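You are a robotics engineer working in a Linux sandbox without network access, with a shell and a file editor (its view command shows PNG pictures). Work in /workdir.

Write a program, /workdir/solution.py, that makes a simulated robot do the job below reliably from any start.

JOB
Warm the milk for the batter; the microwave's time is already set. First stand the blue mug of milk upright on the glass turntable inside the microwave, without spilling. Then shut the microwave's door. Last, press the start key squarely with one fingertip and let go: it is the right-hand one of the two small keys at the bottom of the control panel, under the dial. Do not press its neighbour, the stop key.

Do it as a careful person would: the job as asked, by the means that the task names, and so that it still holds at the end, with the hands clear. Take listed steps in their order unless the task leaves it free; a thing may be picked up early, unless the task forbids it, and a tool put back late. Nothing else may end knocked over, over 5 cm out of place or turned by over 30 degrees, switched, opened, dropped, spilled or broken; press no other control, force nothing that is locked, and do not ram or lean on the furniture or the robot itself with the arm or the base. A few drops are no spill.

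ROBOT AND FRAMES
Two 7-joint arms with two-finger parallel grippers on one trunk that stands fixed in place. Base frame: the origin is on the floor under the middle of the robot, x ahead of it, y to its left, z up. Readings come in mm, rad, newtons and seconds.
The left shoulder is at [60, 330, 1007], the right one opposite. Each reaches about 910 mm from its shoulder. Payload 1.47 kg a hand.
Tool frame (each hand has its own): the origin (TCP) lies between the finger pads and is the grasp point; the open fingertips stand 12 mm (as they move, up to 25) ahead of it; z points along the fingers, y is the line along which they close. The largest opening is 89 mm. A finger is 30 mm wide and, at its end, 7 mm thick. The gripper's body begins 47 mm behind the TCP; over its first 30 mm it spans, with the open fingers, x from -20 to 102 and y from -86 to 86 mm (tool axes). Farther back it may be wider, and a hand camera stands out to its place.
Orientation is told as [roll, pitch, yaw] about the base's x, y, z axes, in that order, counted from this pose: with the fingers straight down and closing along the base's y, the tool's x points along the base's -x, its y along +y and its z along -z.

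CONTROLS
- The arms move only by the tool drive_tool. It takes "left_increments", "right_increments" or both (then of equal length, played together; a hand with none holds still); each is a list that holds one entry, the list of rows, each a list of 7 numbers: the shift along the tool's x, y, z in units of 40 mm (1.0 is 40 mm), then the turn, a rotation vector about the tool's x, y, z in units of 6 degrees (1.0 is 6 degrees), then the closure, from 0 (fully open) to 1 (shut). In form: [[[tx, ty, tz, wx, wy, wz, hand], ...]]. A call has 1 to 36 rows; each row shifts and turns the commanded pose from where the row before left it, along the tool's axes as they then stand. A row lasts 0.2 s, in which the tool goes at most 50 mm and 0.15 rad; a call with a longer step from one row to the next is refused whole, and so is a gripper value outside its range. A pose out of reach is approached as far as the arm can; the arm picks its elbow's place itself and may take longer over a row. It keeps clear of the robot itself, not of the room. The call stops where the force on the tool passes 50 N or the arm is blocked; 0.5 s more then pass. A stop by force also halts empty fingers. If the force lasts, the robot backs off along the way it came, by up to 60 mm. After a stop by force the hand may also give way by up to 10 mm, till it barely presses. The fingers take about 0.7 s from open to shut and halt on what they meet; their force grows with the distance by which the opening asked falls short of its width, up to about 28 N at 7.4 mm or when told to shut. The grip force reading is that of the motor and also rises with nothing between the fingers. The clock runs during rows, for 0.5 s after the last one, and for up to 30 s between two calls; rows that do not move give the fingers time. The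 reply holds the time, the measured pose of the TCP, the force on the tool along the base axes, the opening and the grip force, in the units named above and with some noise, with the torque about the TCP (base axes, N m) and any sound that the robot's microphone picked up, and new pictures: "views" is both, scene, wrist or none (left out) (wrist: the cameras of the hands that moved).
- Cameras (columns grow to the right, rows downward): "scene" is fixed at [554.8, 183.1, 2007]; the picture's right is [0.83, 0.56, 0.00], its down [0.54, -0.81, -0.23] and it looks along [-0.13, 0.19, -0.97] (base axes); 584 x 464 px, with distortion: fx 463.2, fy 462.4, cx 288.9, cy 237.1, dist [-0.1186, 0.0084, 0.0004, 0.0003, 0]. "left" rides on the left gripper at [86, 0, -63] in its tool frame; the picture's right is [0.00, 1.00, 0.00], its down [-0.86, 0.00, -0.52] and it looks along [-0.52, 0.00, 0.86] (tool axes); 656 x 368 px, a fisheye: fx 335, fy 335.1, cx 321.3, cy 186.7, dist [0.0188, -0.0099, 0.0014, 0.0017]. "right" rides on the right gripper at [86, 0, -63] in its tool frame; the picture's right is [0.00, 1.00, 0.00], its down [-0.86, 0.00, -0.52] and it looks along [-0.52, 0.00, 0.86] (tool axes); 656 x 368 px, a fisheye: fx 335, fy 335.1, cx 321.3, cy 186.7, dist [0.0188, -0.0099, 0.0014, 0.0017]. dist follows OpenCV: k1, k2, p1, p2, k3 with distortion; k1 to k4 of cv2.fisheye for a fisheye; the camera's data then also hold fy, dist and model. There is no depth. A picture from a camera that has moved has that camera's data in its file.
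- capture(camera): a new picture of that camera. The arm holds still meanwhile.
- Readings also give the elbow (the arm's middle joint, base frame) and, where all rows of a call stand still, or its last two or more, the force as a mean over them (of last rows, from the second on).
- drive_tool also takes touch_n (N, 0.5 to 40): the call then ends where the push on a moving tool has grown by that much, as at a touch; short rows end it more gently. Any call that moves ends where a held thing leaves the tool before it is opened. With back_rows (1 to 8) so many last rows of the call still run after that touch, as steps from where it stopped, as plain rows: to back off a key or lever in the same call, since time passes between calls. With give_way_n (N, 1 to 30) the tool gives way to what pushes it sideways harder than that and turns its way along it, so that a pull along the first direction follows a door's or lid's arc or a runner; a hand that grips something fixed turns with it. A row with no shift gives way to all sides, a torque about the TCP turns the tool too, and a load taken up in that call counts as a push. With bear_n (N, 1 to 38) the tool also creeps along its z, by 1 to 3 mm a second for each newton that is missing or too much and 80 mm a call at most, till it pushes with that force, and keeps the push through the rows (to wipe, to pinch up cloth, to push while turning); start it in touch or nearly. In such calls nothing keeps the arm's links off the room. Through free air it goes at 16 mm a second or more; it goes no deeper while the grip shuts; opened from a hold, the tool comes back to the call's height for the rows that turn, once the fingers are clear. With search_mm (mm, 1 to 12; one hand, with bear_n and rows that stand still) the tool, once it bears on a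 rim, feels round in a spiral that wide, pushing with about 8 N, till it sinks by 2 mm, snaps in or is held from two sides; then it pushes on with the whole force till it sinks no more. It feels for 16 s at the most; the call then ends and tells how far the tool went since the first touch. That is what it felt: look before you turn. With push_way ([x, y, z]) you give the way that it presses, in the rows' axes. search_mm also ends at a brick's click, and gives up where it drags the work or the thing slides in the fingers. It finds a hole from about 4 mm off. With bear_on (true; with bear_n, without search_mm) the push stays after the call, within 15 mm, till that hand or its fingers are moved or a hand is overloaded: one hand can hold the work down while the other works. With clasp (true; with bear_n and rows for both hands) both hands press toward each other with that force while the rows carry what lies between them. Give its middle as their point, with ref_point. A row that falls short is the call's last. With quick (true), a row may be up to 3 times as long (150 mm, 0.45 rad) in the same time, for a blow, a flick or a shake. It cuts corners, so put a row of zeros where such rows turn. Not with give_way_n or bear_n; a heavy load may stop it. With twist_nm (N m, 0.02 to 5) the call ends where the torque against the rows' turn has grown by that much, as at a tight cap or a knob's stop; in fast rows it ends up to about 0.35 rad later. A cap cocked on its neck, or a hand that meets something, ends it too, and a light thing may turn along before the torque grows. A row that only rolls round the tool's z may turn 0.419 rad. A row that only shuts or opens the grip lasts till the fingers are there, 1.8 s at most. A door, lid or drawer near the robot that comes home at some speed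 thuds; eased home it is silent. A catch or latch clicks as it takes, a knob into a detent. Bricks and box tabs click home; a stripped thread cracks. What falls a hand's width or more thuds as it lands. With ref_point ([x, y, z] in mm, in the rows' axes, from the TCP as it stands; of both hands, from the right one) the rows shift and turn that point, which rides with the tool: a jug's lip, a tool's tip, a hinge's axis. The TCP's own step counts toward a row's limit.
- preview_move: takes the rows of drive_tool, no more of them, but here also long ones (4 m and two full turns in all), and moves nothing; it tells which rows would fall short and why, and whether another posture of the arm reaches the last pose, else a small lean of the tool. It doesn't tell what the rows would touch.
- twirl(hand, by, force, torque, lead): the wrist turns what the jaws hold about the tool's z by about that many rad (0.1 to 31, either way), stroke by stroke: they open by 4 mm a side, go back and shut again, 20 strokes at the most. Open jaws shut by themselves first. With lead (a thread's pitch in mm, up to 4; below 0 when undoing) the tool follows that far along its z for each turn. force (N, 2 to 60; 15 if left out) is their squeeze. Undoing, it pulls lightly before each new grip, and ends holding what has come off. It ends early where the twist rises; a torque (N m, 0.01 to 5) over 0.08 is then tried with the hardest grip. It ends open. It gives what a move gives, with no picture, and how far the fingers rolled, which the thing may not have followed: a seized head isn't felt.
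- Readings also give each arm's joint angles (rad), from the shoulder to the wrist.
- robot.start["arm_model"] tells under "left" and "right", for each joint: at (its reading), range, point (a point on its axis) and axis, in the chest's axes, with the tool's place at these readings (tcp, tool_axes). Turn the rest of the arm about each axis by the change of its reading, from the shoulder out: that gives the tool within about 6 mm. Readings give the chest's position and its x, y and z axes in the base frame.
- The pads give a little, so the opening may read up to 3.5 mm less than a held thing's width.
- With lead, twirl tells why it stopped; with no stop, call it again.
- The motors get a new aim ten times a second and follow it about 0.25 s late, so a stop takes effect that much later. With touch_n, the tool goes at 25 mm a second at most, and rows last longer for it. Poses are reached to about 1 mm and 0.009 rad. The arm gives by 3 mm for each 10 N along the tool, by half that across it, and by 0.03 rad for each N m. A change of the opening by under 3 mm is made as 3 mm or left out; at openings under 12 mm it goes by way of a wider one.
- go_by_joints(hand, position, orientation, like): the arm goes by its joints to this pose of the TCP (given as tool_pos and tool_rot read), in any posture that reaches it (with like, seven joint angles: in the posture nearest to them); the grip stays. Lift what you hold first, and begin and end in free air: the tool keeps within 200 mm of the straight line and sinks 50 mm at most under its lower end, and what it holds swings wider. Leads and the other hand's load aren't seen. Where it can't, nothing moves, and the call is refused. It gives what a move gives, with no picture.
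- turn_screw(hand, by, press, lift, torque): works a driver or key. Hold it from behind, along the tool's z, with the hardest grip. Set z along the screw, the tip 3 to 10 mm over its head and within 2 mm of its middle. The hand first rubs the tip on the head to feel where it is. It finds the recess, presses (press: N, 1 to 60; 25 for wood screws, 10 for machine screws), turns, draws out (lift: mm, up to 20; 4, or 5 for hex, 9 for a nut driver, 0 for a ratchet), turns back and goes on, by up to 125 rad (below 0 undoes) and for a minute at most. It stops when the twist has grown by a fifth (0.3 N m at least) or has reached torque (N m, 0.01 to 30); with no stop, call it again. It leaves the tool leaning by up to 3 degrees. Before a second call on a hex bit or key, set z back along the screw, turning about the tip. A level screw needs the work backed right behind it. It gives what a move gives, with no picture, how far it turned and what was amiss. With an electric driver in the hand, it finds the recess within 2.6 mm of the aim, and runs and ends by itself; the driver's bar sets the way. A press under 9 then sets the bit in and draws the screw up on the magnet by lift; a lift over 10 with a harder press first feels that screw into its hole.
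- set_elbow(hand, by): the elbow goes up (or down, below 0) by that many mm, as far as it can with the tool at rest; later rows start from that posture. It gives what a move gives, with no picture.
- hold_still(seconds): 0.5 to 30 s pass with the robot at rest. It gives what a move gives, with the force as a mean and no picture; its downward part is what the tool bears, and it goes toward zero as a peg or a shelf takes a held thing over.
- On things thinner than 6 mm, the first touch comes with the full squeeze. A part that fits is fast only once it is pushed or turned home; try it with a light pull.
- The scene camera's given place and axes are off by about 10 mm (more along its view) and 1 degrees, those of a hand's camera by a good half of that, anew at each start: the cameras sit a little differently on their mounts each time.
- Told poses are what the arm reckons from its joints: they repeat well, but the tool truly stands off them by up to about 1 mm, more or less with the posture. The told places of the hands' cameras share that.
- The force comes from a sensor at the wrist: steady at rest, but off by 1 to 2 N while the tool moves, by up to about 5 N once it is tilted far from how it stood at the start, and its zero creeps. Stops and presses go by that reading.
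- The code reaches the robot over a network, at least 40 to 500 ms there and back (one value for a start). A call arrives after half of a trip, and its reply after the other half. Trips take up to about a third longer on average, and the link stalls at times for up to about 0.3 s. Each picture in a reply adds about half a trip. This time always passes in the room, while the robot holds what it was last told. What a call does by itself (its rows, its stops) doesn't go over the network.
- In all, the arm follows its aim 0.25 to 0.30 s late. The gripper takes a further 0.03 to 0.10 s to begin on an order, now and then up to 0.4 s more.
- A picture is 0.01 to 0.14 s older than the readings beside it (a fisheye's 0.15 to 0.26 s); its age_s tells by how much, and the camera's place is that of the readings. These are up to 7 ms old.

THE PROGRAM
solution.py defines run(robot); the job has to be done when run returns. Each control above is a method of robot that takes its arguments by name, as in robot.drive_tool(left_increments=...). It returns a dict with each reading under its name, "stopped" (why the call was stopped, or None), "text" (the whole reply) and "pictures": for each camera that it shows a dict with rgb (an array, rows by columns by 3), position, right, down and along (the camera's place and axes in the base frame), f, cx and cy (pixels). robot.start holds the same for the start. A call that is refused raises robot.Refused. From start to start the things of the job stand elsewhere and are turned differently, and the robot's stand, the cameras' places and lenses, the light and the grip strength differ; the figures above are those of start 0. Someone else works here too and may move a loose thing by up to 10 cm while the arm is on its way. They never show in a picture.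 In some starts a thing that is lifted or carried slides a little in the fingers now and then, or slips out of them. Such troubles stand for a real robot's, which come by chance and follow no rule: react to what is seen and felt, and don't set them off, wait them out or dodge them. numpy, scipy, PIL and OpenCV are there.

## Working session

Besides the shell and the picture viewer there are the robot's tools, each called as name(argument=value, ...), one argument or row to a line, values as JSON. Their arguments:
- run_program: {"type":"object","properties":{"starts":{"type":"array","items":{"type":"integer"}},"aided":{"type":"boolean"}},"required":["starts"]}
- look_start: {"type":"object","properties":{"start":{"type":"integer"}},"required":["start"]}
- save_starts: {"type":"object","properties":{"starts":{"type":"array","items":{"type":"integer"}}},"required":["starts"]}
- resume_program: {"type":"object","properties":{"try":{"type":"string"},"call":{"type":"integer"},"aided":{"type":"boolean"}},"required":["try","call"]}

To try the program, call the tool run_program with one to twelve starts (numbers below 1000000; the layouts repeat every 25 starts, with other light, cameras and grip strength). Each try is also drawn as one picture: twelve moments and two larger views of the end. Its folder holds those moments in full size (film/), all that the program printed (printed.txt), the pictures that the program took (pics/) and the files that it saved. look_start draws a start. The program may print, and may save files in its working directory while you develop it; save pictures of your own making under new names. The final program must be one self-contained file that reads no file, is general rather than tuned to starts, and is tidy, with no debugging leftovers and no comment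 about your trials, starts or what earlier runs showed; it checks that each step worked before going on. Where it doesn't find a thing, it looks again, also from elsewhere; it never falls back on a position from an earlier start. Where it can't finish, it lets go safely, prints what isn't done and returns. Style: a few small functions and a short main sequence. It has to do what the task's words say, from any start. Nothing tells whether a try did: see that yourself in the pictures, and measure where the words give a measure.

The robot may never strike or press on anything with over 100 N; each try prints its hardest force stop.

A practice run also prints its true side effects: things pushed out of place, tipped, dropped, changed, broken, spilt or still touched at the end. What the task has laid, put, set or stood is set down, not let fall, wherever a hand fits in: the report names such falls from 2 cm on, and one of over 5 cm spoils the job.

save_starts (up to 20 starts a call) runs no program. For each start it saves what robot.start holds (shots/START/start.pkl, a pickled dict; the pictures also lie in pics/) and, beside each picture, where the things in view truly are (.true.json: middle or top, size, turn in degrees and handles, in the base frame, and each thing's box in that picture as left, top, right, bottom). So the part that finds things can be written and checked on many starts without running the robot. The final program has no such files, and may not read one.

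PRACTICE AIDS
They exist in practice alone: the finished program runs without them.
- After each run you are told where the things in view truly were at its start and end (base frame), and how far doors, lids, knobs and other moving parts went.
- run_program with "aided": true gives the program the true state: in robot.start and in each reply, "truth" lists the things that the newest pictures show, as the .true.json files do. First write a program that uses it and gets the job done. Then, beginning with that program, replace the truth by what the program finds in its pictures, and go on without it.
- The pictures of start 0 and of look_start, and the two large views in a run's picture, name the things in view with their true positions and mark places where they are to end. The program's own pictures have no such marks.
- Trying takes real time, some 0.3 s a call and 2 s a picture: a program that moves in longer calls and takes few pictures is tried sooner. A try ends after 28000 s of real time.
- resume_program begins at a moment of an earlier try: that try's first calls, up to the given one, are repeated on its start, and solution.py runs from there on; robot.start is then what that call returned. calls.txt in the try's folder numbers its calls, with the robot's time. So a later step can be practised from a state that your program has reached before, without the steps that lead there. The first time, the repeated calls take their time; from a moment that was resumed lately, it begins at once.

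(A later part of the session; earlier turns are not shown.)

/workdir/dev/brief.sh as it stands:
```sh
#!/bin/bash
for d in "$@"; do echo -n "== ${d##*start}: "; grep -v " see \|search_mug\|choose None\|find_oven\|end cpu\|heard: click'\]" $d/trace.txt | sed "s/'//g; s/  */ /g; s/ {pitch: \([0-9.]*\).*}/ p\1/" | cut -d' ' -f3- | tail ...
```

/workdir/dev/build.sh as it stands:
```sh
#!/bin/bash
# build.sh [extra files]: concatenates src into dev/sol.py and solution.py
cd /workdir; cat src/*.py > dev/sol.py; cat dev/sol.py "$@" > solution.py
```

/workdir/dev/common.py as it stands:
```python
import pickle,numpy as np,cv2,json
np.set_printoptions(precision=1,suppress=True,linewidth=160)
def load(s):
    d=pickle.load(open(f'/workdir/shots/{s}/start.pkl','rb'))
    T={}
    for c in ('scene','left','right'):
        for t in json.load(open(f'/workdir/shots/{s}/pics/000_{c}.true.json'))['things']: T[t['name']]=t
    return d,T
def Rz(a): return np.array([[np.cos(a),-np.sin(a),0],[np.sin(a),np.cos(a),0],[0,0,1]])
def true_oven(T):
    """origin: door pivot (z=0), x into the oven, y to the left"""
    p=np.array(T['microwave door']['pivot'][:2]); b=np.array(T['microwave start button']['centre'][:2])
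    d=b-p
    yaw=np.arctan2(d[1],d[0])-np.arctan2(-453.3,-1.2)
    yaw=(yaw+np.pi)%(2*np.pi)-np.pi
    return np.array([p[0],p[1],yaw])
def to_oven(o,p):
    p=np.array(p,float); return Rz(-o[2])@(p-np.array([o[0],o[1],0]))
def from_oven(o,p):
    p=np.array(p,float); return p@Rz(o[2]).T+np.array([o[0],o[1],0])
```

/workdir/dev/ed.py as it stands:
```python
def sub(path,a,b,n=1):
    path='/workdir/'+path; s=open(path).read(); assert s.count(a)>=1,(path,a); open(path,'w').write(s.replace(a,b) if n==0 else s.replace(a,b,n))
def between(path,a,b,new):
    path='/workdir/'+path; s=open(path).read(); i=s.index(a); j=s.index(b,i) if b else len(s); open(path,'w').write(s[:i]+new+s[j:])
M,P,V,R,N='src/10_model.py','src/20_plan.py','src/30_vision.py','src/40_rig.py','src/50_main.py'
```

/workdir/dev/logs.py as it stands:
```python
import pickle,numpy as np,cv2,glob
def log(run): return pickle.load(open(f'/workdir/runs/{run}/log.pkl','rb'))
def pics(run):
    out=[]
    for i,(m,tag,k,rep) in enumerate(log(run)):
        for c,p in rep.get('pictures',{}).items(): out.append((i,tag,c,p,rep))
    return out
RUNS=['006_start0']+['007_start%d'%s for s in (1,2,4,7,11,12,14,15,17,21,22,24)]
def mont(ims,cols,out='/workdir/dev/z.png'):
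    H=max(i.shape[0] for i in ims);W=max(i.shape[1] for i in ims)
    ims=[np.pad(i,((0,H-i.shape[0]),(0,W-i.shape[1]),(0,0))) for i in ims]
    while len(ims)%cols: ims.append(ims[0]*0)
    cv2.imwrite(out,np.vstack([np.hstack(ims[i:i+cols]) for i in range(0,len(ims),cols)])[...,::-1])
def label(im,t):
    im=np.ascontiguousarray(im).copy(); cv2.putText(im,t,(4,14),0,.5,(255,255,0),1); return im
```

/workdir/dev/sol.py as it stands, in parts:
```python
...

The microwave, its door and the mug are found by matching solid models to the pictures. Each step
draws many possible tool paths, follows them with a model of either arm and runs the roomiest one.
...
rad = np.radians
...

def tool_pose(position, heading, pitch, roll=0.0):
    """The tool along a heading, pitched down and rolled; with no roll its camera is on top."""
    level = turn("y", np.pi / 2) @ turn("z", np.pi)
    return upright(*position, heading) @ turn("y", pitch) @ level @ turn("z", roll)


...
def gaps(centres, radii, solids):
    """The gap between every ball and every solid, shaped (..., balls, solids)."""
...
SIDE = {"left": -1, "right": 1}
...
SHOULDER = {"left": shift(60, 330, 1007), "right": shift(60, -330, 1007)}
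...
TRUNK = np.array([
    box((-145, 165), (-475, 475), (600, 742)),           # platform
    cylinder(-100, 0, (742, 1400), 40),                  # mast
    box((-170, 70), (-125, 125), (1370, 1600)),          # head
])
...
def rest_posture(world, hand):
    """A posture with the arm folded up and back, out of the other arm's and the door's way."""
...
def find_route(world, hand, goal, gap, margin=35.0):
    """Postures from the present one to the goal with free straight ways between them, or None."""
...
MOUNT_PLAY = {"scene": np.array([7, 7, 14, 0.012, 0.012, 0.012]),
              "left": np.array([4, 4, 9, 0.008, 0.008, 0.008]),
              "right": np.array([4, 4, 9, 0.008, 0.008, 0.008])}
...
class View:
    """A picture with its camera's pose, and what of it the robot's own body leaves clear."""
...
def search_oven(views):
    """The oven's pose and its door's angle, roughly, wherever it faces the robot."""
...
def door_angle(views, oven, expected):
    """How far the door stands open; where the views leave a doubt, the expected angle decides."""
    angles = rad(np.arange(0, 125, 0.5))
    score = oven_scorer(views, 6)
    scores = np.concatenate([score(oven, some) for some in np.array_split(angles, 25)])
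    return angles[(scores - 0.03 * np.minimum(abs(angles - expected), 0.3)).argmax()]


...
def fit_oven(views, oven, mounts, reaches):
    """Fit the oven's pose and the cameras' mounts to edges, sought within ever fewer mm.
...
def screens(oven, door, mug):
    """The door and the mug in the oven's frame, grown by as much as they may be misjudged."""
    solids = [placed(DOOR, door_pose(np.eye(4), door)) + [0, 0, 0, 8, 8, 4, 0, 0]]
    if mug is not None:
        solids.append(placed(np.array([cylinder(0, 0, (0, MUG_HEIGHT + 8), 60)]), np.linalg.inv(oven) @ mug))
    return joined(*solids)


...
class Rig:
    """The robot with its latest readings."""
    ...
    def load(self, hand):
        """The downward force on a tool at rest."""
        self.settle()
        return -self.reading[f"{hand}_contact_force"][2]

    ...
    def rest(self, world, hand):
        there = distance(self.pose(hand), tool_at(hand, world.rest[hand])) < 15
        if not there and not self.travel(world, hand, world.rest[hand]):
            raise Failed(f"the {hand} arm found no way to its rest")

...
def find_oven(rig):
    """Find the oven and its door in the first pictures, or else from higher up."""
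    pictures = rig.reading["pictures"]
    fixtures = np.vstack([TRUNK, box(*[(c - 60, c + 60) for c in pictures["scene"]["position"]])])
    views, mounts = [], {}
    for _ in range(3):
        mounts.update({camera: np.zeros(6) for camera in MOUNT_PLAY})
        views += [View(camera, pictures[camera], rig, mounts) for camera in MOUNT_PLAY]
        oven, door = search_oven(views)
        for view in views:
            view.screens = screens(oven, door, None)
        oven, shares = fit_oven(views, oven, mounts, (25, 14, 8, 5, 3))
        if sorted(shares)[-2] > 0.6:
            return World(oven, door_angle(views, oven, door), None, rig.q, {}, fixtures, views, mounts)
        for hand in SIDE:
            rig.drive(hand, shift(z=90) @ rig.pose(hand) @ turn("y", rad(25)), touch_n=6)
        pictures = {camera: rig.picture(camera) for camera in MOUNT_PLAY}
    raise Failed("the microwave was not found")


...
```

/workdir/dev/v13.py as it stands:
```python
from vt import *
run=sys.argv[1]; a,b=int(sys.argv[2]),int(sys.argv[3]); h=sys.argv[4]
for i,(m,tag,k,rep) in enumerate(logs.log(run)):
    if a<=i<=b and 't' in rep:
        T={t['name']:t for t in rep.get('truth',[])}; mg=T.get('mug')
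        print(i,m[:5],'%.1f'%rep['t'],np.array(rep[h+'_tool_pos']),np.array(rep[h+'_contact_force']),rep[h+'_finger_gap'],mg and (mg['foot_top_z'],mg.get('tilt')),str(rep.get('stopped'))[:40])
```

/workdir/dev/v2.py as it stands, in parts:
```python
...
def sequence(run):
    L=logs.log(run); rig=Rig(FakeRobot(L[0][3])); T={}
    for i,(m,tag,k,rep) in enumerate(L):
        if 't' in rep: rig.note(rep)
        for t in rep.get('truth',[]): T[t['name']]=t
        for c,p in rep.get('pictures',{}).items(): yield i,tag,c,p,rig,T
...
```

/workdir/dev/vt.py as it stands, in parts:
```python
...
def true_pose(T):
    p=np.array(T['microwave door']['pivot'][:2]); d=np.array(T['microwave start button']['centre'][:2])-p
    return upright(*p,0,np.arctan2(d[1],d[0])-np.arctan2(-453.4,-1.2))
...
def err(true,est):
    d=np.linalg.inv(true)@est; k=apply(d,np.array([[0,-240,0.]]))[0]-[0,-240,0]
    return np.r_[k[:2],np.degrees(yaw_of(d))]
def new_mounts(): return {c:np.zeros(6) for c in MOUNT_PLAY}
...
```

save_starts(
  starts=[5120,5121,5122,5123,5124,5125,5126,5127,5128,5129,5130,5131,5132,5133,5134,5135,5136,5137,5138,5139],
)

```text
shots/5120: start.pkl, pics/000_scene.true.json, pics/000_right.true.json, pics/000_left.true.json
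shots/5121: start.pkl, pics/000_scene.true.json, pics/000_right.true.json, pics/000_left.true.json
shots/5122: start.pkl, pics/000_scene.true.json, pics/000_right.true.json, pics/000_left.true.json
shots/5123: start.pkl, pics/000_scene.true.json, pics/000_right.true.json, pics/000_left.true.json
shots/5124: start.pkl, pics/000_scene.true.json, pics/000_right.true.json, pics/000_left.true.json
shots/5125: start.pkl, pics/000_scene.true.json, pics/000_right.true.json, pics/000_left.true.json
shots/5126: start.pkl, pics/000_scene.true.json, pics/000_right.true.json, pics/000_left.true.json
shots/5127: start.pkl, pics/000_scene.true.json, pics/000_right.true.json, pics/000_left.true.json
shots/5128: start.pkl, pics/000_scene.true.json, pics/000_right.true.json, pics/000_left.true.json
shots/5129: start.pkl, pics/000_scene.true.json, pics/000_right.true.json, pics/000_left.true.json
shots/5130: start.pkl, pics/000_scene.true.json, pics/000_right.true.json, pics/000_left.true.json
shots/5131: start.pkl, pics/000_scene.true.json, pics/000_right.true.json, pics/000_left.true.json
shots/5132: start.pkl, pics/000_scene.true.json, pics/000_right.true.json, pics/000_left.true.json
shots/5133: start.pkl, pics/000_scene.true.json, pics/000_right.true.json, pics/000_left.true.json
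shots/5134: start.pkl, pics/000_scene.true.json, pics/000_right.true.json, pics/000_left.true.json
shots/5135: start.pkl, pics/000_scene.true.json, pics/000_right.true.json, pics/000_left.true.json
shots/5136: start.pkl, pics/000_scene.true.json, pics/000_right.true.json, pics/000_left.true.json
shots/5137: start.pkl, pics/000_scene.true.json, pics/000_right.true.json, pics/000_left.true.json
shots/5138: start.pkl, pics/000_scene.true.json, pics/000_right.true.json, pics/000_left.true.json
shots/5139: start.pkl, pics/000_scene.true.json, pics/000_right.true.json, pics/000_left.true.json
```

save_starts(
  starts=[5140,5141,5142,5143,5144,5145,5146,5147,5148,5149,5150,5151,5152,5153,5154,5155,5156,5157,5158,5159],
)

```text
shots/5140: start.pkl, pics/000_scene.true.json, pics/000_right.true.json, pics/000_left.true.json
shots/5141: start.pkl, pics/000_scene.true.json, pics/000_right.true.json, pics/000_left.true.json
shots/5142: start.pkl, pics/000_scene.true.json, pics/000_right.true.json, pics/000_left.true.json
shots/5143: start.pkl, pics/000_scene.true.json, pics/000_right.true.json, pics/000_left.true.json
shots/5144: start.pkl, pics/000_scene.true.json, pics/000_right.true.json, pics/000_left.true.json
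shots/5145: start.pkl, pics/000_scene.true.json, pics/000_right.true.json, pics/000_left.true.json
shots/5146: start.pkl, pics/000_scene.true.json, pics/000_right.true.json, pics/000_left.true.json
shots/5147: start.pkl, pics/000_scene.true.json, pics/000_right.true.json, pics/000_left.true.json
shots/5148: start.pkl, pics/000_scene.true.json, pics/000_right.true.json, pics/000_left.true.json
shots/5149: start.pkl, pics/000_scene.true.json, pics/000_right.true.json, pics/000_left.true.json
shots/5150: start.pkl, pics/000_scene.true.json, pics/000_right.true.json, pics/000_left.true.json
shots/5151: start.pkl, pics/000_scene.true.json, pics/000_right.true.json, pics/000_left.true.json
shots/5152: start.pkl, pics/000_scene.true.json, pics/000_right.true.json, pics/000_left.true.json
shots/5153: start.pkl, pics/000_scene.true.json, pics/000_right.true.json, pics/000_left.true.json
shots/5154: start.pkl, pics/000_scene.true.json, pics/000_right.true.json, pics/000_left.true.json
shots/5155: start.pkl, pics/000_scene.true.json, pics/000_right.true.json, pics/000_left.true.json
shots/5156: start.pkl, pics/000_scene.true.json, pics/000_right.true.json, pics/000_left.true.json
shots/5157: start.pkl, pics/000_scene.true.json, pics/000_right.true.json, pics/000_left.true.json
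shots/5158: start.pkl, pics/000_scene.true.json, pics/000_right.true.json, pics/000_left.true.json
shots/5159: start.pkl, pics/000_scene.true.json, pics/000_right.true.json, pics/000_left.true.json
```

```bash
cd /workdir/dev && cat > v23.py <<'EOF'
"""start-up stage on saved starts"""
from vt import *
import sol, traceback
class Again(Exception): pass
class R(FakeRobot):
    def drive_tool(s,**k): raise Again
S={}
_fit=sol.fit_oven
def fit(*a):
    r=_fit(*a); S['r']=r; return r
sol.fit_oven=fit
for s in map(int,sys.argv[1:]):
    d,T=C.load(s); tr=true_pose(C.load(s%25)[1]); rig=Rig(R(d)); t=time.time(); sol.RNG=np.random.default_rng(0)
    p=d['pictures']['scene']; note=''; door=-1
    try:
        w=find_oven(rig); door=np.degrees(w.door)
        w.rest={h:rest_posture(w,h) for h in SIDE}
        for h in SIDE:
            if find_route(w,h,w.rest[h],89) is None: note+=' NOROUTE'+h
            w.q[h]=w.rest[h]
        d1=np.degrees(door_angle(w.views[:1],w.oven,rad(97)))
        if abs(d1-100)>4: note+=' SCENEDOOR%.0f'%d1
    except Again: note='AGAIN'
    except Exception: note='CRASH '+traceback.format_exc()[-300:].replace('\n','|')
    e=err(tr,S['r'][0]); bad=np.hypot(*e[:2])>12 or abs(e[2])>1.5 or (door>0 and abs(door-100)>4)
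    print(s,'BAD' if bad else 'ok',*np.round(e,1),*np.round(S['r'][1],2),'%.0f'%door,*np.int32(p['position']),p['model'],'%.0fs'%(time.time()-t),note,flush=True)
EOF
export OMP_NUM_THREADS=1; python3 v23.py 2019 $(seq 5000 5079) > a.txt 2>&1 & python3 v23.py $(seq 5080 5159) > b.txt 2>&1; wait; cat a.txt b.txt | wc -l; head -1 a.txt; cat a.txt b.txt | grep -E "BAD|AGAIN|CRASH|NOROUTE|SCENEDOOR|Warn" | cut -c1-330
```

```text
161
2019 ok -1.1 -1.4 0.4 0.98 0.98 0.95 100 -15 37 1501 radial 2s 
5004 ok 1.4 0.6 -0.0 0.88 0.98 0.95 98 -426 548 1398 radial 2s  SCENEDOOR119
5017 BAD 1.8 -1.0 0.2 1.0 0.92 0.93 108 -36 59 1492 radial 2s 
5050 BAD -0.3 -0.0 0.2 0.85 0.99 0.89 94 523 152 1999 radial 2s 
5092 ok -2.7 -4.7 0.3 0.71 0.99 0.97 101 461 532 1964 radial 2s  SCENEDOOR108
5138 BAD 29.4 -4.4 -0.2 0.94 0.27 0.13 -1 260 78 2329 radial 2s AGAIN
5144 ok -1.4 0.1 0.3 0.62 0.94 0.95 101 554 513 1958 radial 2s  SCENEDOOR92
```

```bash
cd /workdir/dev && cat > v24.py <<'EOF'
from vt import *
rows=[l.split() for f in('a.txt','b.txt') for l in open(f)]
A=np.array([[float(x) for x in [r[0]]+r[2:12]] for r in rows])
print('err pct',np.percentile(np.hypot(A[:,1],A[:,2]),[50,90,99]),'models',{r[12] for r in rows})
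P=A[:,8:11]
head=gaps(P,np.zeros(len(P)),TRUNK)[:,2]
print('in head',A[head<30,0].astype(int).tolist()); print(P[head<30].min(0),P[head<30].max(0))
print('near head',[(int(a),int(h)) for a,h in zip(A[:,0],head) if 30<=h<200])
for a,p,h in zip(A[:,0],P,head):
    d=min(np.linalg.norm(p-SHOULDER[k][:3,3]) for k in SIDE)
    if d<640 and h>30: print('near arm',int(a),p,int(d))
print('low share',[(int(a[0]),a[4:7].tolist()) for a in A if a[4:7].min()<.5])
ims=[]
for s in (5138,5017,5050):
    d,T=C.load(s)
    ims+=[logs.label(cv2.resize(d['pictures'][c]['rgb'],(400,260)),f'{s} {c}') for c in MOUNT_PLAY]
logs.mont(ims,3)
EOF
OMP_NUM_THREADS=1 python3 v24.py
```

```text
err pct [ 2.3  5.5 10.4] models {'radial'}
in head [2019, 5017, 5099, 5145]
[ -36.  -42. 1492.] [ -15.   59. 1501.]
near head []
near arm 5124 [ 133. -825. 1311.] 585
low share [(5138, [0.94, 0.27, 0.13])]
```

View /workdir/dev/z.png

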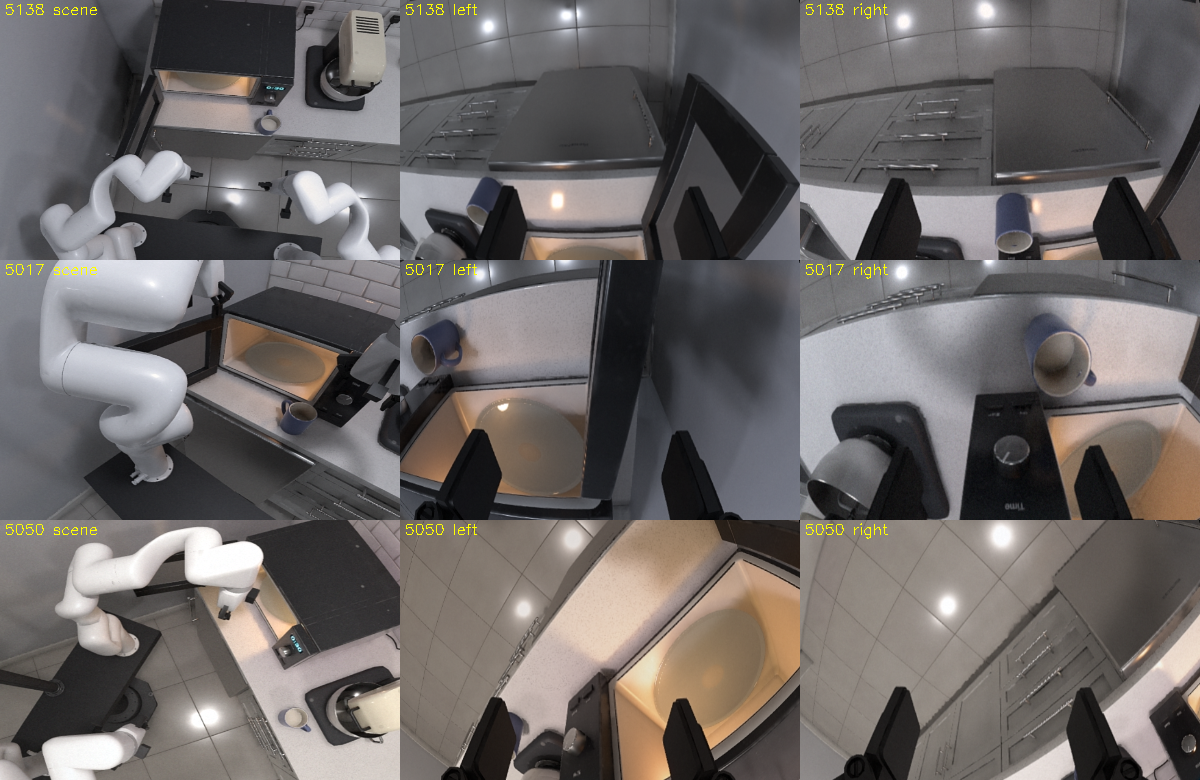

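```bash
cd /workdir && dev/build.sh dev/trace.py && tail -3 solution.py
```

```text
    finally:
        say('end cpu %.0f'%(time.process_time()-t))
        pickle.dump(LOG,open('log.pkl','wb')); open('trace.txt','w').write('\n'.join(OUT)+'\n')
```

run_program(
  starts=[5138,2019,5099,5145,5124,5050,5144],
  aided=true,
)

```text
start 5138: the program ran to its end; ended at 297 s after 129 calls; force stops 0; side effects: none; picture: runs/029_start5138/film.png
truly, at the start (base frame, mm): mug middle [676.0, -133.0, 957.0], turned 6.0 degrees; microwave plate top [947.0, 136.0, 962.0], turned -87.0 degrees; microwave door middle [555.0, 330.0, 1061.0], turned to 100.0 degrees (shut 0.0, open 100.0); microwave start button middle [764.0, -132.0, 959.0], slid to -0.0 (shut 0.0, open 2.0); microwave stop button middle [761.0, -88.0, 959.0], slid to -0.0 (shut 0.0, open 2.0); microwave time dial middle [754.0, -110.0, 1067.0], turned to 30.0 degrees (shut 0.0, open 330.0)
truly, at the end (base frame, mm): mug middle [942.0, 137.0, 1009.0], turned 16.0 degrees; microwave door middle [766.0, 135.0, 1061.0], turned to -0.0 degrees (shut 0.0, open 100.0); microwave start button middle [764.0, -132.0, 959.0], slid to -0.0 (shut 0.0, open 2.0); microwave stop button middle [761.0, -88.0, 959.0], slid to -0.0 (shut 0.0, open 2.0); microwave time dial middle [754.0, -110.0, 1067.0], turned to 30.0 degrees (shut 0.0, open 330.0); stand mixer beater middle [896.0, -394.0, 1036.0], turned to -0.0 degrees (shut 0.0, open 180.0); mixer bowl middle [897.0, -413.0, 1026.0], turned -87.0 degrees; microwave turntable middle [947.0, 136.0, 958.0], turned to 390.7 degrees (shut 0.0, open 90.0); stand mixer head middle [977.0, -390.0, 1196.0], turned to -0.0 degrees (shut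 0.0, open 50.0)
truly, parts that move: microwave door turns from 0 (shut) to 100 (open) degrees: 100 at the start, -0 to 100 on the way, -0 at the end; microwave start button slides from 0 (shut) to 2 (open) mm: -0 at the start, -0 to 1.8 on the way, -0 at the end; microwave stop button slides from 0 (shut) to 2 (open) mm: -0 at the start, -0 to -0 on the way, -0 at the end; microwave time dial turns from 0 (shut) to 330 (open) degrees: 30 at the start, 30 to 30 on the way, 30 at the end; stand mixer beater turns from 0 (shut) to 180 (open) degrees: -0 at the start, -0 to -0 on the way, -0 at the end; stand mixer head turns from 0 (shut) to 50 (open) degrees: -0 at the start, -0 to -0 on the way, -0 at the end; microwave turntable turns from 0 (shut) to 90 (open) degrees: 0 at the start, 0 to 390.7 on the way, 390.7 at the end; top kitchen unit drawer slides from 0 (shut) to 475 (open) mm: 0 at the start, 0 to 0 on the way, 0 at the end

start 2019: the program ran to its end; ended at 380 s after 157 calls; force stops 0; side effects: none; picture: runs/029_start2019/film.png
truly, at the start (base frame, mm): mug middle [487.0, 69.0, 957.0], turned 148.0 degrees; microwave plate top [775.0, 174.0, 962.0], turned -94.0 degrees; microwave door middle [410.0, 415.0, 1061.0], turned to 100.0 degrees (shut 0.0, open 100.0); microwave start button middle [560.0, -69.0, 959.0], slid to -0.0 (shut 0.0, open 2.0); microwave stop button middle [563.0, -25.0, 959.0], slid to -0.0 (shut 0.0, open 2.0); microwave time dial middle [553.0, -47.0, 1067.0], turned to 30.0 degrees (shut 0.0, open 330.0); stand mixer beater middle [659.0, -346.0, 1036.0], turned to -0.0 degrees (shut 0.0, open 180.0); mixer bowl middle [658.0, -365.0, 1026.0], turned -94.0 degrees
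truly, at the end (base frame, mm): mug middle [772.0, 185.0, 1009.0], turned 73.0 degrees; microwave door middle [596.0, 196.0, 1061.0], turned to -0.0 degrees (shut 0.0, open 100.0); microwave start button middle [560.0, -69.0, 959.0], slid to -0.0 (shut 0.0, open 2.0); microwave stop button middle [563.0, -25.0, 959.0], slid to -0.0 (shut 0.0, open 2.0); microwave time dial middle [553.0, -47.0, 1067.0], turned to 30.0 degrees (shut 0.0, open 330.0); stand mixer beater middle [659.0, -346.0, 1036.0], turned to -0.0 degrees (shut 0.0, open 180.0); mixer bowl middle [658.0, -365.0, 1026.0], turned -94.0 degrees; stand mixer head middle [740.0, -352.0, 1196.0], turned to -0.0 degrees (shut 0.0, open 50.0)
truly, parts that move: microwave door turns from 0 (shut) to 100 (open) degrees: 100 at the start, -0 to 100 on the way, -0 at the end; microwave start button slides from 0 (shut) to 2 (open) mm: -0 at the start, -0 to 1.6 on the way, -0 at the end; microwave stop button slides from 0 (shut) to 2 (open) mm: -0 at the start, -0 to -0 on the way, -0 at the end; microwave time dial turns from 0 (shut) to 330 (open) degrees: 30 at the start, 30 to 30 on the way, 30 at the end; stand mixer beater turns from 0 (shut) to 180 (open) degrees: -0 at the start, -0 to -0 on the way, -0 at the end; stand mixer head turns from 0 (shut) to 50 (open) degrees: -0 at the start, -0 to -0 on the way, -0 at the end; microwave turntable turns from 0 (shut) to 90 (open) degrees: 0 at the start, 0 to 202.9 on the way, 202.9 at the end; top kitchen unit drawer slides from 0 (shut) to 475 (open) mm: 0 at the start, 0 to 0 on the way, 0 at the end

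start 5099: the program ran to its end; ended at 315 s after 140 calls; force stops 0; side effects: none; picture: runs/029_start5099/film.png
truly, at the start (base frame, mm): mug middle [444.0, -344.0, 957.0], turned 6.0 degrees; microwave plate top [696.0, 214.0, 962.0], turned -89.0 degrees; microwave door middle [311.0, 421.0, 1061.0], turned to 100.0 degrees (shut 0.0, open 100.0); microwave start button middle [504.0, -48.0, 959.0], slid to -0.0 (shut 0.0, open 2.0); microwave stop button middle [503.0, -4.0, 959.0], slid to -0.0 (shut 0.0, open 2.0); microwave time dial middle [495.0, -26.0, 1067.0], turned to 30.0 degrees (shut 0.0, open 330.0); stand mixer beater middle [627.0, -315.0, 1036.0], turned to -0.0 degrees (shut 0.0, open 180.0); mixer bowl middle [628.0, -333.0, 1026.0], turned -89.0 degrees; stand mixer head middle [708.0, -313.0, 1196.0], turned to -0.0 degrees (shut 0.0, open 50.0)
truly, at the end (base frame, mm): mug middle [683.0, 230.0, 1009.0], turned 102.0 degrees; microwave door middle [515.0, 219.0, 1061.0], turned to -0.0 degrees (shut 0.0, open 100.0); microwave start button middle [504.0, -48.0, 959.0], slid to -0.0 (shut 0.0, open 2.0); microwave stop button middle [503.0, -4.0, 959.0], slid to -0.0 (shut 0.0, open 2.0); microwave time dial middle [495.0, -26.0, 1067.0], turned to 30.0 degrees (shut 0.0, open 330.0); stand mixer beater middle [627.0, -315.0, 1036.0], turned to -0.0 degrees (shut 0.0, open 180.0); mixer bowl middle [628.0, -333.0, 1026.0], turned -89.0 degrees; microwave turntable middle [696.0, 214.0, 958.0], turned to 383.8 degrees (shut 0.0, open 90.0); stand mixer head middle [708.0, -313.0, 1196.0], turned to -0.0 degrees (shut 0.0, open 50.0)
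truly, parts that move: microwave door turns from 0 (shut) to 100 (open) degrees: 100 at the start, -0 to 100 on the way, -0 at the end; microwave start button slides from 0 (shut) to 2 (open) mm: -0 at the start, -0 to 1.4 on the way, -0 at the end; microwave stop button slides from 0 (shut) to 2 (open) mm: -0 at the start, -0 to -0 on the way, -0 at the end; microwave time dial turns from 0 (shut) to 330 (open) degrees: 30 at the start, 30 to 30 on the way, 30 at the end; stand mixer beater turns from 0 (shut) to 180 (open) degrees: -0 at the start, -0 to -0 on the way, -0 at the end; stand mixer head turns from 0 (shut) to 50 (open) degrees: -0 at the start, -0 to -0 on the way, -0 at the end; microwave turntable turns from 0 (shut) to 90 (open) degrees: 0 at the start, 0 to 383.8 on the way, 383.8 at the end; top kitchen unit drawer slides from 0 (shut) to 475 (open) mm: 0 at the start, 0 to 0 on the way, 0 at the end

start 5145: the program ran to its end; ended at 321 s after 127 calls; force stops 0; side effects: none; picture: runs/029_start5145/film.png
truly, at the start (base frame, mm): mug middle [408.0, -610.0, 957.0], turned 47.0 degrees; microwave plate top [790.0, -621.0, 962.0], turned -138.0 degrees; microwave door middle [693.0, -196.0, 1061.0], turned to 100.0 degrees (shut 0.0, open 100.0); microwave start button middle [467.0, -649.0, 959.0], slid to -0.0 (shut 0.0, open 2.0); microwave stop button middle [499.0, -619.0, 959.0], slid to -0.0 (shut 0.0, open 2.0); microwave time dial middle [477.0, -628.0, 1067.0], turned to 30.0 degrees (shut 0.0, open 330.0); stand mixer beater middle [347.0, -918.0, 1036.0], turned to -0.0 degrees (shut 0.0, open 180.0); mixer bowl middle [333.0, -930.0, 1026.0], turned -138.0 degrees
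truly, at the end (base frame, mm): mug middle [798.0, -607.0, 1009.0], turned 80.0 degrees; microwave plate top [790.0, -621.0, 962.0], turned -57.0 degrees; microwave door middle [675.0, -482.0, 1061.0], turned to -0.0 degrees (shut 0.0, open 100.0); microwave start button middle [467.0, -649.0, 959.0], slid to -0.0 (shut 0.0, open 2.0); microwave stop button middle [499.0, -619.0, 959.0], slid to -0.0 (shut 0.0, open 2.0); microwave time dial middle [477.0, -628.0, 1067.0], turned to 30.0 degrees (shut 0.0, open 330.0); stand mixer beater middle [347.0, -918.0, 1036.0], turned to -0.0 degrees (shut 0.0, open 180.0); mixer bowl middle [333.0, -930.0, 1026.0], turned -138.0 degrees; microwave turntable middle [790.0, -621.0, 958.0], turned to 441.2 degrees (shut 0.0, open 90.0); stand mixer head middle [401.0, -977.0, 1196.0], turned to -0.0 degrees (shut 0.0, open 50.0)
truly, parts that move: microwave door turns from 0 (shut) to 100 (open) degrees: 100 at the start, -0 to 100 on the way, -0 at the end; microwave start button slides from 0 (shut) to 2 (open) mm: -0 at the start, -0 to 1.6 on the way, -0 at the end; microwave stop button slides from 0 (shut) to 2 (open) mm: -0 at the start, -0 to -0 on the way, -0 at the end; microwave time dial turns from 0 (shut) to 330 (open) degrees: 30 at the start, 30 to 30 on the way, 30 at the end; stand mixer beater turns from 0 (shut) to 180 (open) degrees: -0 at the start, -0 to -0 on the way, -0 at the end; stand mixer head turns from 0 (shut) to 50 (open) degrees: -0 at the start, -0 to -0 on the way, -0 at the end; top kitchen unit drawer slides from 0 (shut) to 475 (open) mm: 0 at the start, 0 to 0 on the way, 0 at the end; microwave turntable turns from 0 (shut) to 90 (open) degrees: 0 at the start, 0 to 441.2 on the way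, 441.2 at the end

start 5124: the program ran to its end; ended at 347 s after 137 calls; force stops 0; side effects: none; picture: runs/029_start5124/film.png
truly, at the start (base frame, mm): mug middle [444.0, -344.0, 957.0], turned 6.0 degrees; microwave plate top [696.0, 214.0, 962.0], turned -89.0 degrees; microwave door middle [311.0, 421.0, 1061.0], turned to 100.0 degrees (shut 0.0, open 100.0); microwave start button middle [504.0, -48.0, 959.0], slid to -0.0 (shut 0.0, open 2.0); microwave stop button middle [503.0, -4.0, 959.0], slid to -0.0 (shut 0.0, open 2.0); microwave time dial middle [495.0, -26.0, 1067.0], turned to 30.0 degrees (shut 0.0, open 330.0); stand mixer beater middle [627.0, -315.0, 1036.0], turned to -0.0 degrees (shut 0.0, open 180.0); mixer bowl middle [628.0, -333.0, 1026.0], turned -89.0 degrees; stand mixer head middle [708.0, -313.0, 1196.0], turned to -0.0 degrees (shut 0.0, open 50.0)
truly, at the end (base frame, mm): mug middle [688.0, 217.0, 1009.0], turned 165.0 degrees; microwave plate top [696.0, 214.0, 962.0], turned 11.0 degrees; microwave door middle [515.0, 219.0, 1061.0], turned to -0.0 degrees (shut 0.0, open 100.0); microwave start button middle [504.0, -48.0, 959.0], slid to -0.0 (shut 0.0, open 2.0); microwave stop button middle [503.0, -4.0, 959.0], slid to -0.0 (shut 0.0, open 2.0); microwave time dial middle [495.0, -26.0, 1067.0], turned to 30.0 degrees (shut 0.0, open 330.0); stand mixer beater middle [627.0, -315.0, 1036.0], turned to -0.0 degrees (shut 0.0, open 180.0); mixer bowl middle [628.0, -333.0, 1026.0], turned -89.0 degrees; stand mixer head middle [708.0, -313.0, 1196.0], turned to -0.0 degrees (shut 0.0, open 50.0)
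truly, parts that move: microwave door turns from 0 (shut) to 100 (open) degrees: 100 at the start, -0 to 100 on the way, -0 at the end; microwave start button slides from 0 (shut) to 2 (open) mm: -0 at the start, -0 to 2 on the way, -0 at the end; microwave stop button slides from 0 (shut) to 2 (open) mm: -0 at the start, -0 to -0 on the way, -0 at the end; microwave time dial turns from 0 (shut) to 330 (open) degrees: 30 at the start, 30 to 30 on the way, 30 at the end; stand mixer beater turns from 0 (shut) to 180 (open) degrees: -0 at the start, -0 to -0 on the way, -0 at the end; stand mixer head turns from 0 (shut) to 50 (open) degrees: -0 at the start, -0 to -0 on the way, -0 at the end; microwave turntable turns from 0 (shut) to 90 (open) degrees: 0 at the start, 0 to 239.9 on the way, 239.9 at the end; top kitchen unit drawer slides from 0 (shut) to 475 (open) mm: 0 at the start, 0 to 0 on the way, 0 at the end

start 5050: the program ran to its end; ended at 285 s after 119 calls; force stops 0; side effects: none; picture: runs/029_start5050/film.png
truly, at the start (base frame, mm): mug middle [802.0, 262.0, 957.0], turned -21.0 degrees; microwave plate top [609.0, 787.0, 962.0], turned -43.0 degrees; microwave door middle [194.0, 652.0, 1061.0], turned to 100.0 degrees (shut 0.0, open 100.0); microwave start button middle [665.0, 467.0, 959.0], slid to -0.0 (shut 0.0, open 2.0); microwave stop button middle [633.0, 497.0, 959.0], slid to -0.0 (shut 0.0, open 2.0); microwave time dial middle [643.0, 475.0, 1067.0], turned to 30.0 degrees (shut 0.0, open 330.0); microwave turntable middle [609.0, 787.0, 958.0], turned to 0.0 degrees (shut 0.0, open 90.0)
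truly, at the end (base frame, mm): mug middle [620.0, 782.0, 1009.0], turned 42.0 degrees; microwave door middle [481.0, 660.0, 1061.0], turned to -0.0 degrees (shut 0.0, open 100.0); microwave start button middle [665.0, 467.0, 959.0], slid to -0.0 (shut 0.0, open 2.0); microwave stop button middle [633.0, 497.0, 959.0], slid to -0.0 (shut 0.0, open 2.0); microwave time dial middle [643.0, 475.0, 1067.0], turned to 30.0 degrees (shut 0.0, open 330.0); stand mixer beater middle [944.0, 371.0, 1036.0], turned to -0.0 degrees (shut 0.0, open 180.0); mixer bowl middle [957.0, 359.0, 1026.0], turned -43.0 degrees; stand mixer head middle [998.0, 431.0, 1196.0], turned to -0.0 degrees (shut 0.0, open 50.0)
truly, parts that move: microwave door turns from 0 (shut) to 100 (open) degrees: 100 at the start, -0 to 100 on the way, -0 at the end; microwave start button slides from 0 (shut) to 2 (open) mm: -0 at the start, -0 to 1.7 on the way, -0 at the end; microwave stop button slides from 0 (shut) to 2 (open) mm: -0 at the start, -0 to -0 on the way, -0 at the end; microwave time dial turns from 0 (shut) to 330 (open) degrees: 30 at the start, 30 to 30 on the way, 30 at the end; microwave turntable turns from 0 (shut) to 90 (open) degrees: 0 at the start, 0 to 207.2 on the way, 207.2 at the end; stand mixer beater turns from 0 (shut) to 180 (open) degrees: -0 at the start, -0 to -0 on the way, -0 at the end; stand mixer head turns from 0 (shut) to 50 (open) degrees: -0 at the start, -0 to -0 on the way, -0 at the end; top kitchen unit drawer slides from 0 (shut) to 475 (open) mm: 0 at the start, 0 to 0 on the way, 0 at the end

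start 5144: the program ran to its end; ended at 367 s after 157 calls; force stops 0; side effects: none; picture: runs/029_start5144/film.png
truly, at the start (base frame, mm): mug middle [487.0, 69.0, 957.0], turned 148.0 degrees; microwave plate top [775.0, 174.0, 962.0], turned -94.0 degrees; microwave door middle [410.0, 415.0, 1061.0], turned to 100.0 degrees (shut 0.0, open 100.0); microwave start button middle [560.0, -69.0, 959.0], slid to -0.0 (shut 0.0, open 2.0); microwave stop button middle [563.0, -25.0, 959.0], slid to -0.0 (shut 0.0, open 2.0); microwave time dial middle [553.0, -46.0, 1067.0], turned to 30.0 degrees (shut 0.0, open 330.0); stand mixer beater middle [659.0, -346.0, 1036.0], turned to -0.0 degrees (shut 0.0, open 180.0)
truly, at the end (base frame, mm): mug middle [792.0, 165.0, 1009.0], turned 5.0 degrees; microwave door middle [596.0, 196.0, 1061.0], turned to -0.0 degrees (shut 0.0, open 100.0); microwave start button middle [560.0, -69.0, 959.0], slid to -0.0 (shut 0.0, open 2.0); microwave stop button middle [563.0, -25.0, 959.0], slid to -0.0 (shut 0.0, open 2.0); microwave time dial middle [553.0, -46.0, 1067.0], turned to 30.0 degrees (shut 0.0, open 330.0); stand mixer beater middle [659.0, -346.0, 1036.0], turned to -0.0 degrees (shut 0.0, open 180.0); mixer bowl middle [658.0, -364.0, 1026.0], turned -94.0 degrees; stand mixer head middle [740.0, -352.0, 1196.0], turned to -0.0 degrees (shut 0.0, open 50.0)
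truly, parts that move: microwave door turns from 0 (shut) to 100 (open) degrees: 100 at the start, -0 to 100 on the way, -0 at the end; microwave start button slides from 0 (shut) to 2 (open) mm: -0 at the start, -0 to 1.4 on the way, -0 at the end; microwave stop button slides from 0 (shut) to 2 (open) mm: -0 at the start, -0 to -0 on the way, -0 at the end; microwave time dial turns from 0 (shut) to 330 (open) degrees: 30 at the start, 30 to 30 on the way, 30 at the end; stand mixer beater turns from 0 (shut) to 180 (open) degrees: -0 at the start, -0 to -0 on the way, -0 at the end; stand mixer head turns from 0 (shut) to 50 (open) degrees: -0 at the start, -0 to -0 on the way, -0 at the end; top kitchen unit drawer slides from 0 (shut) to 475 (open) mm: 0 at the start, 0 to 0 on the way, 0 at the end; microwave turntable turns from 0 (shut) to 90 (open) degrees: 0 at the start, 0 to 212.8 on the way, 212.8 at the end
```

```bash
cd /workdir && dev/build.sh && dev/brief.sh runs/029_* | cut -c1-700; grep -h find_oven runs/029_*/trace.txt | cut -c1-80; grep -c "pickle\|TRUTH" solution.py; awk 'length>110' solution.py | wc -l
```

```text
== 2019: go_by [head pan, tilt: [0.405, 0.754]];drive [head pan, tilt: [0.405, 0.754]];drive [head pan, tilt: [0.405, 0.754]];go_by [head pan, tilt: [0.405, 0.754]];drive [head pan, tilt: [0.405, 0.754]];go_by [head pan, tilt: [0.405, 0.754]];drive [head pan, tilt: [0.405, 0.754]];drive [head pan, tilt: [0.405, 0.754]];drive [head pan, tilt: [0.405, 0.754]];go_by [head pan, tilt: [0.405, 0.754]];drive [head pan, tilt: [0.405, 0.754]];go_by [head pan, tilt: [0.405, 0.754]];hold_ [head pan, tilt: [0.405, 0.754]];drive [head pan, tilt: [0.405, 0.754]];go_by [head pan, tilt: [0.405, 0.754]];drive [head pan, tilt: [0.405, 0.754]];go_by [head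 pan, tilt: [0.405, 0.754]];drive [head pan, tilt: [0.40

== 5050: plan_carry left 1.75 p0.31;slide_of -0.9 1.3 0.65;slide_of -1.0 1.2 0.60;carry True gap 76.8 load 5.1;set_down z 965.1;push_door False 45 -> 45.0;push_home True 4.2;push_door True 0 -> 0.0;display_patch 0.841;

== 5099: drive [head pan, tilt: [0.339, 0.848]];go_by [head pan, tilt: [0.339, 0.848]];drive [head pan, tilt: [0.339, 0.848]];drive [head pan, tilt: [0.339, 0.848]];drive [head pan, tilt: [0.339, 0.848]];go_by [head pan, tilt: [0.339, 0.848]];drive [head pan, tilt: [0.339, 0.848]];drive [head pan, tilt: [0.339, 0.848]];go_by [head pan, tilt: [0.339, 0.848]];drive [head pan, tilt: [0.339, 0.848]];drive [head pan, tilt: [0.339, 0.848]];go_by [head pan, tilt: [0.339, 0.848]];hold_ [head pan, tilt: [0.339, 0.848]];drive [head pan, tilt: [0.339, 0.848]];go_by [head pan, tilt: [0.339, 0.848]];drive [head pan, tilt: [0.339, 0.848]];go_by [head pan, tilt: [0.339, 0.848]];drive [head pan, tilt: [0.33

== 5124: plan_carry left 2.22 p0.16;slide_of 0.7 1.3 0.60;slide_of 1.1 1.5 0.53;carry True gap 78.0 load 4.2;set_down z 962.0;push_door False 45 -> 44.0;push_home True 3.7;push_door True 0 -> 0.0;display_patch 0.668;

== 5138: guess_mug True [-0.8 -0.7 0. -0.5];plan_carry left 2.18 p0.1;slide_of -1.1 0.3 0.62;slide_of -0.9 0.2 0.57;carry True gap 78.7 load 4.5;set_down z 960.9;push_door False 45 -> 45.0;push_home True 4.2;push_door True 0 -> 0.0;display_patch 0.847;

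== 5144: plan_carry left 1.39 p1.57;carry True gap 79.2 load 4.0;set_down z 910.9;plan_carry left 1.58 p0.2;slide_of -0.2 1.7 0.77;slide_of 0.4 0.5 0.73;carry True gap 78.7 load 3.9;set_down z 962.9;push_door False 45 -> 47.5;push_home True 4.1;push_door True 0 -> 0.0;display_patch 0.846;

== 5145: drive [head pan, tilt: [-0.478, 0.766]];go_by [head pan, tilt: [-0.478, 0.766]];drive [head pan, tilt: [-0.478, 0.766]];drive [head pan, tilt: [-0.478, 0.766]];go_by [head pan, tilt: [-0.478, 0.766]];drive [head pan, tilt: [-0.478, 0.766]];drive [head pan, tilt: [-0.478, 0.766]];drive [head pan, tilt: [-0.478, 0.766]];go_by [head pan, tilt: [-0.478, 0.766]];drive [head pan, tilt: [-0.478, 0.766]];go_by [head pan, tilt: [-0.478, 0.766]];hold_ [head pan, tilt: [-0.478, 0.766]];drive [head pan, tilt: [-0.478, 0.766]];drive [head pan, tilt: [-0.478, 0.766]];drive [head pan, tilt: [-0.478, 0.766]];go_by [head pan, tilt: [-0.478, 0.766]];hold_ [head pan, tilt: [-0.478, 0.766]];guess_mug T

0 0s find_oven [-1.1 -1.4  0.4] door 99.5
0 0s find_oven [-0.3 -0.   0.2] door 94.5
0 0s find_oven [-0.3 -3.6 -0. ] door 100.0
0 0s find_oven [ 0.3 -0.7  0.4] door 100.0
8 13s find_oven [27.3 -3.4 -0.1] door 100.0
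0 0s find_oven [-1.4  0.1  0.3] door 100.5
0 0s find_oven [1.2 1.8 0.2] door 99.5
0
0
```

```bash
cd /workdir && grep " see " runs/029_start5138/trace.txt | cut -c1-80; for r in 2019 5099 5145; do grep -v "head pan, tilt: \[[-0-9., ]*\]'\]$" runs/029_start$r/trace.txt | grep -E "False|leant|slide_of|thud|NO" | cut -d' ' -f3- | cut -c1-60 | tr '\n' ';'; echo; done; cd dev; cat > v25.py <<'EOF'
from v2 import *
M=new_mounts(); V=[]; P=[]
for i,tag,c,p,rig,T in sequence('029_start5138'):
    if i==0: tr=true_pose(T)
    V.append(View(c,p,rig,M)); P.append(p)
    if len(V)==6: break
for n in (3,6):
  for k in range(3):
    M.update(new_mounts()); o,d=search_oven(V[:n]) if k<2 else (tr,rad(100))
    for v in V: v.screens=screens(o,d,None)
    o2,sh=fit_oven(V[:n],o,M,(25,14,8,5,3)); print(n,err(tr,o),err(tr,o2),np.round(sh,2).tolist(),M['scene'][:3],M['scene'][3:]*57)
EOF
OMP_NUM_THREADS=1 python3 v25.py
```

```text
28 56s see scene 0.89 [25.2 -3.5 -0. ]
36 72s see left 0.98 [ 1.5 -2.  -0.3]
41 82s see left 0.99 [ 1.6 -1.  -0.1]
54 104s see left 0.90 [ 1.6 -0.9 -0.1]
77 159s see left 0.97 [ 1.3 -0.6 -0. ]
120 272s see left 0.92 [ 1.2 -0.6 -0. ]
123 279s see left 1.00 [ 1.2 -0.5 -0. ]
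carry False gap 78.5 load -2.8;slide_of -0.5 0.4 0.60;slide_of -0.2 0.5 0.53;push_door False 45 -> 45.0;
slide_of 0.1 1.1 0.71;slide_of 1.0 2.2 0.61;push_door False 45 -> 44.5;
slide_of 1.2 1.1 0.69;slide_of 1.9 1.6 0.67;push_door False 45 -> 43.0;
3 [51.3 -8.4  1.6] [29.4 -4.4 -0.2] [0.94, 0.13, 0.27] [ 1.8 -2.8  3.9] [-0.8  0.1  0.3]
3 [51.4 -7.5  1.4] [29.4 -4.5 -0.2] [0.93, 0.13, 0.28] [ 1.8 -2.8  3.9] [-0.8  0.1  0.3]
3 [-0.  0.  0.] [-1.7 -8.  -0.2] [0.3, 0.79, 0.98] [ 1.9 -0.3  8.7] [-0.4  0.4 -0. ]
6 [42.3  0.3  2.5] [-1.4 -6.7 -0.1] [0.87, 0.73, 0.98, 0.87, 0.98, 0.73] [ 1.8  5.3 -7.8] [-1.7  0.1  0.1]
6 [49.8 -3.5  2.1] [27.3 -3.4 -0.1] [0.91, 0.12, 0.28, 0.9, 0.0, 0.12] [ 2.5 -8.1  1.8] [-1.1  0.1  0.1]
6 [-0.  0.  0.] [-1.9 -6.8 -0.1] [0.32, 0.8, 0.98, 0.32, 0.98, 0.73] [ 1.3 -1.9  8.5] [-0.5  0.5 -0.3]
```

```bash
cd /workdir && grep -v "head pan, tilt: \[[-0-9., ]*\]'\]$" runs/029_start2019/trace.txt | grep -v " see \|search_mug\|choose" | sed -n 3,14p | cut -c1-210; grep "stopped" runs/029_start2019/trace.txt | cut -c1-130 | head -3; python3 - <<'EOF'
import sys; sys.path.insert(0,'dev')
from ed import *
sub(N,'(25, 14, 8, 5, 3))\n        if sorted(shares)[-2] > 0.6:','(45, 25, 14, 8, 5, 3))\n        if np.median(shares[-3:]) > 0.6:')
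EOF
dev/build.sh; cd dev; export OMP_NUM_THREADS=1; python3 v23.py 2019 $(seq 5000 5079) $(seq 0 11) > a.txt 2>&1 & python3 v23.py $(seq 5080 5159) $(seq 12 24) > b.txt 2>&1; wait; cat a.txt b.txt | wc -l; cat a.txt b.txt | grep -E "BAD|AGAIN|CRASH|NOROUTE|Warn|^5138" | cut -c1-130
```

```text
28 58s inspect_mug True [-0.2  1.2  0.   1.6]
28 58s plan_carry left 1.42 {'pitch': 1.57, 'roll': 0.0, 'depth': 21.3, 'heading': 2.21, 'last_heading': -0.05, 'x': -88.67, 'y': -218.13}
43 92s aim_at_mug True [0.2 0.8 0.  1.6]
55 125s carry True gap 77.2 load 4.4
57 130s set_down z 912.9
63 144s inspect_mug True [1.6 1.6 0.  1.2]
63 144s plan_carry left 1.45 {'pitch': 0.09, 'roll': 0.0, 'depth': 29.02, 'heading': 0.5, 'last_heading': 0.35, 'x': 187.46, 'y': -204.54}
68 155s aim_at_mug True [0.9 1.4 0.  1.2]
73 168s carry False gap 78.5 load -2.8
75 171s set_down z 922.4
81 181s inspect_mug True [ 1.1  1.   0.  -0.2]
81 181s plan_carry left 1.74 {'pitch': 0.14, 'roll': 0.0, 'depth': 36.14, 'heading': 0.3, 'last_heading': 0.31, 'x': 184.21, 'y': -191.96}
186
5017 BAD 1.8 -1.0 0.2 1.0 0.92 0.93 108 -36 59 1492 radial 2s 
5050 BAD -0.3 -0.1 0.2 0.85 0.99 0.89 94 523 152 1999 radial 2s 
3 BAD -2.1 -12.7 0.3 0.83 0.97 1.0 99 547 -285 2163 radial 2s 
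5102 BAD -1.7 14.1 0.3 0.87 0.94 0.81 96 392 263 2019 radial 2s 
5138 ok -1.2 -8.1 -0.2 0.88 0.98 0.73 101 260 78 2329 radial 2s 
```

```bash
cd /workdir/dev && OMP_NUM_THREADS=1 python3 v13.py 029_start2019 69 77 left; OMP_NUM_THREADS=1 python3 - <<'EOF'
import logs
for i,(m,_,k,rep) in enumerate(logs.log('029_start2019')):
    if 71<=i<=76: print(i,[l[:130] for l in rep['text'].split('\n') if not l.startswith(('left_','right_','chest','t:','head'))])
EOF
```

```text
69 drive 160.8 [485.9 168.4 976.3] [-0.1  0.4 -0.4] 88.7 ([910.0, 1005.0], 0) None
70 hold_ 162.1 [485.7 168.4 976.3] [ 0.   0.3 -0.6] 88.7 ([910.0, 1005.0], 0) None
71 drive 163.8 [485.7 168.4 976.3] [-0.5  0.7 -0.3] 78.5 ([910.0, 1005.0], 0) None
72 drive 166.5 [486.  168.8 988.3] [-0.8  0.6  2.1] 78.5 ([910.0, 1005.0], 0) None
73 hold_ 167.8 [486.  168.8 988.3] [-0.4  0.8  2.2] 78.5 ([910.0, 1005.0], 0) None
74 drive 169.4 [486.  168.8 988.3] [-0.2  0.3  0.4] 78.5 ([910.0, 1005.0], 0) stopped in row 5 (left hand): the force 
75 drive 171.2 [486.  168.8 988.4] [-0.2  0.5 -0.4] 88.7 ([910.0, 1005.0], 0) None
76 drive 174.7 [426.7 142.2 994.2] [ 0.   0.2 -0.4] 88.7 ([910.0, 1005.0], 0) None
77 drive 176.8 [ 387.7  138.  1059.1] [-0.2  0.4 -0.6] 88.7 ([910.0, 1005.0], 0) None
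71 ["left joints allow a turn about the tool's z of: [5.585, -0.349]"]
72 ["left joints allow a turn about the tool's z of: [5.585, -0.524]"]
73 []
74 ["left joints allow a turn about the tool's z of: [5.585, -0.524]", "stopped in row 5 (left hand): the force on the tool changed by as much as was asked; the commanded pose now lies on the row's line"]
75 ["left joints allow a turn about the tool's z of: [5.585, -0.524]"]
76 ["left joints allow a turn about the tool's z of: [5.411, -0.524]"]
```

```bash
cd /workdir/dev && OMP_NUM_THREADS=1 python3 v24.py | sed -n '1p;$p'; cd ..; dev/build.sh; diff dev/solution_run016.py solution.py | grep '^>' ; grep -nE "pickle|open\(|truth|TRUTH" solution.py; cp solution.py dev/solution_final.py
```

```text
err pct [ 2.3  6.1 11.1] models {'radial'}
low share []
>         trunk = TRUNK[gaps(eye[None], np.zeros(1), TRUNK)[0] > 30]      # the camera may sit in the head
>         clear = cast(eye, rays, trunk, [DARK] * len(trunk)) == PLAIN
>         clear = sample(self.clear, pixels) > 0.5
>         return self.rays(pixels)[clear], table[:, clear] * spacing ** 2 / self.grey.size
>         oven, shares = fit_oven(views, oven, mounts, (45, 25, 14, 8, 5, 3))
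>         if np.median(shares[-3:]) > 0.6:
>     seen = match > (0.8 if inside else 1.1)     # under the oven's lamp the mug looks less blue
>     if match < 0.75 or distance(mug, world.mug) > 8:
>     for force in (12, 14, 18, 25, 35):
```

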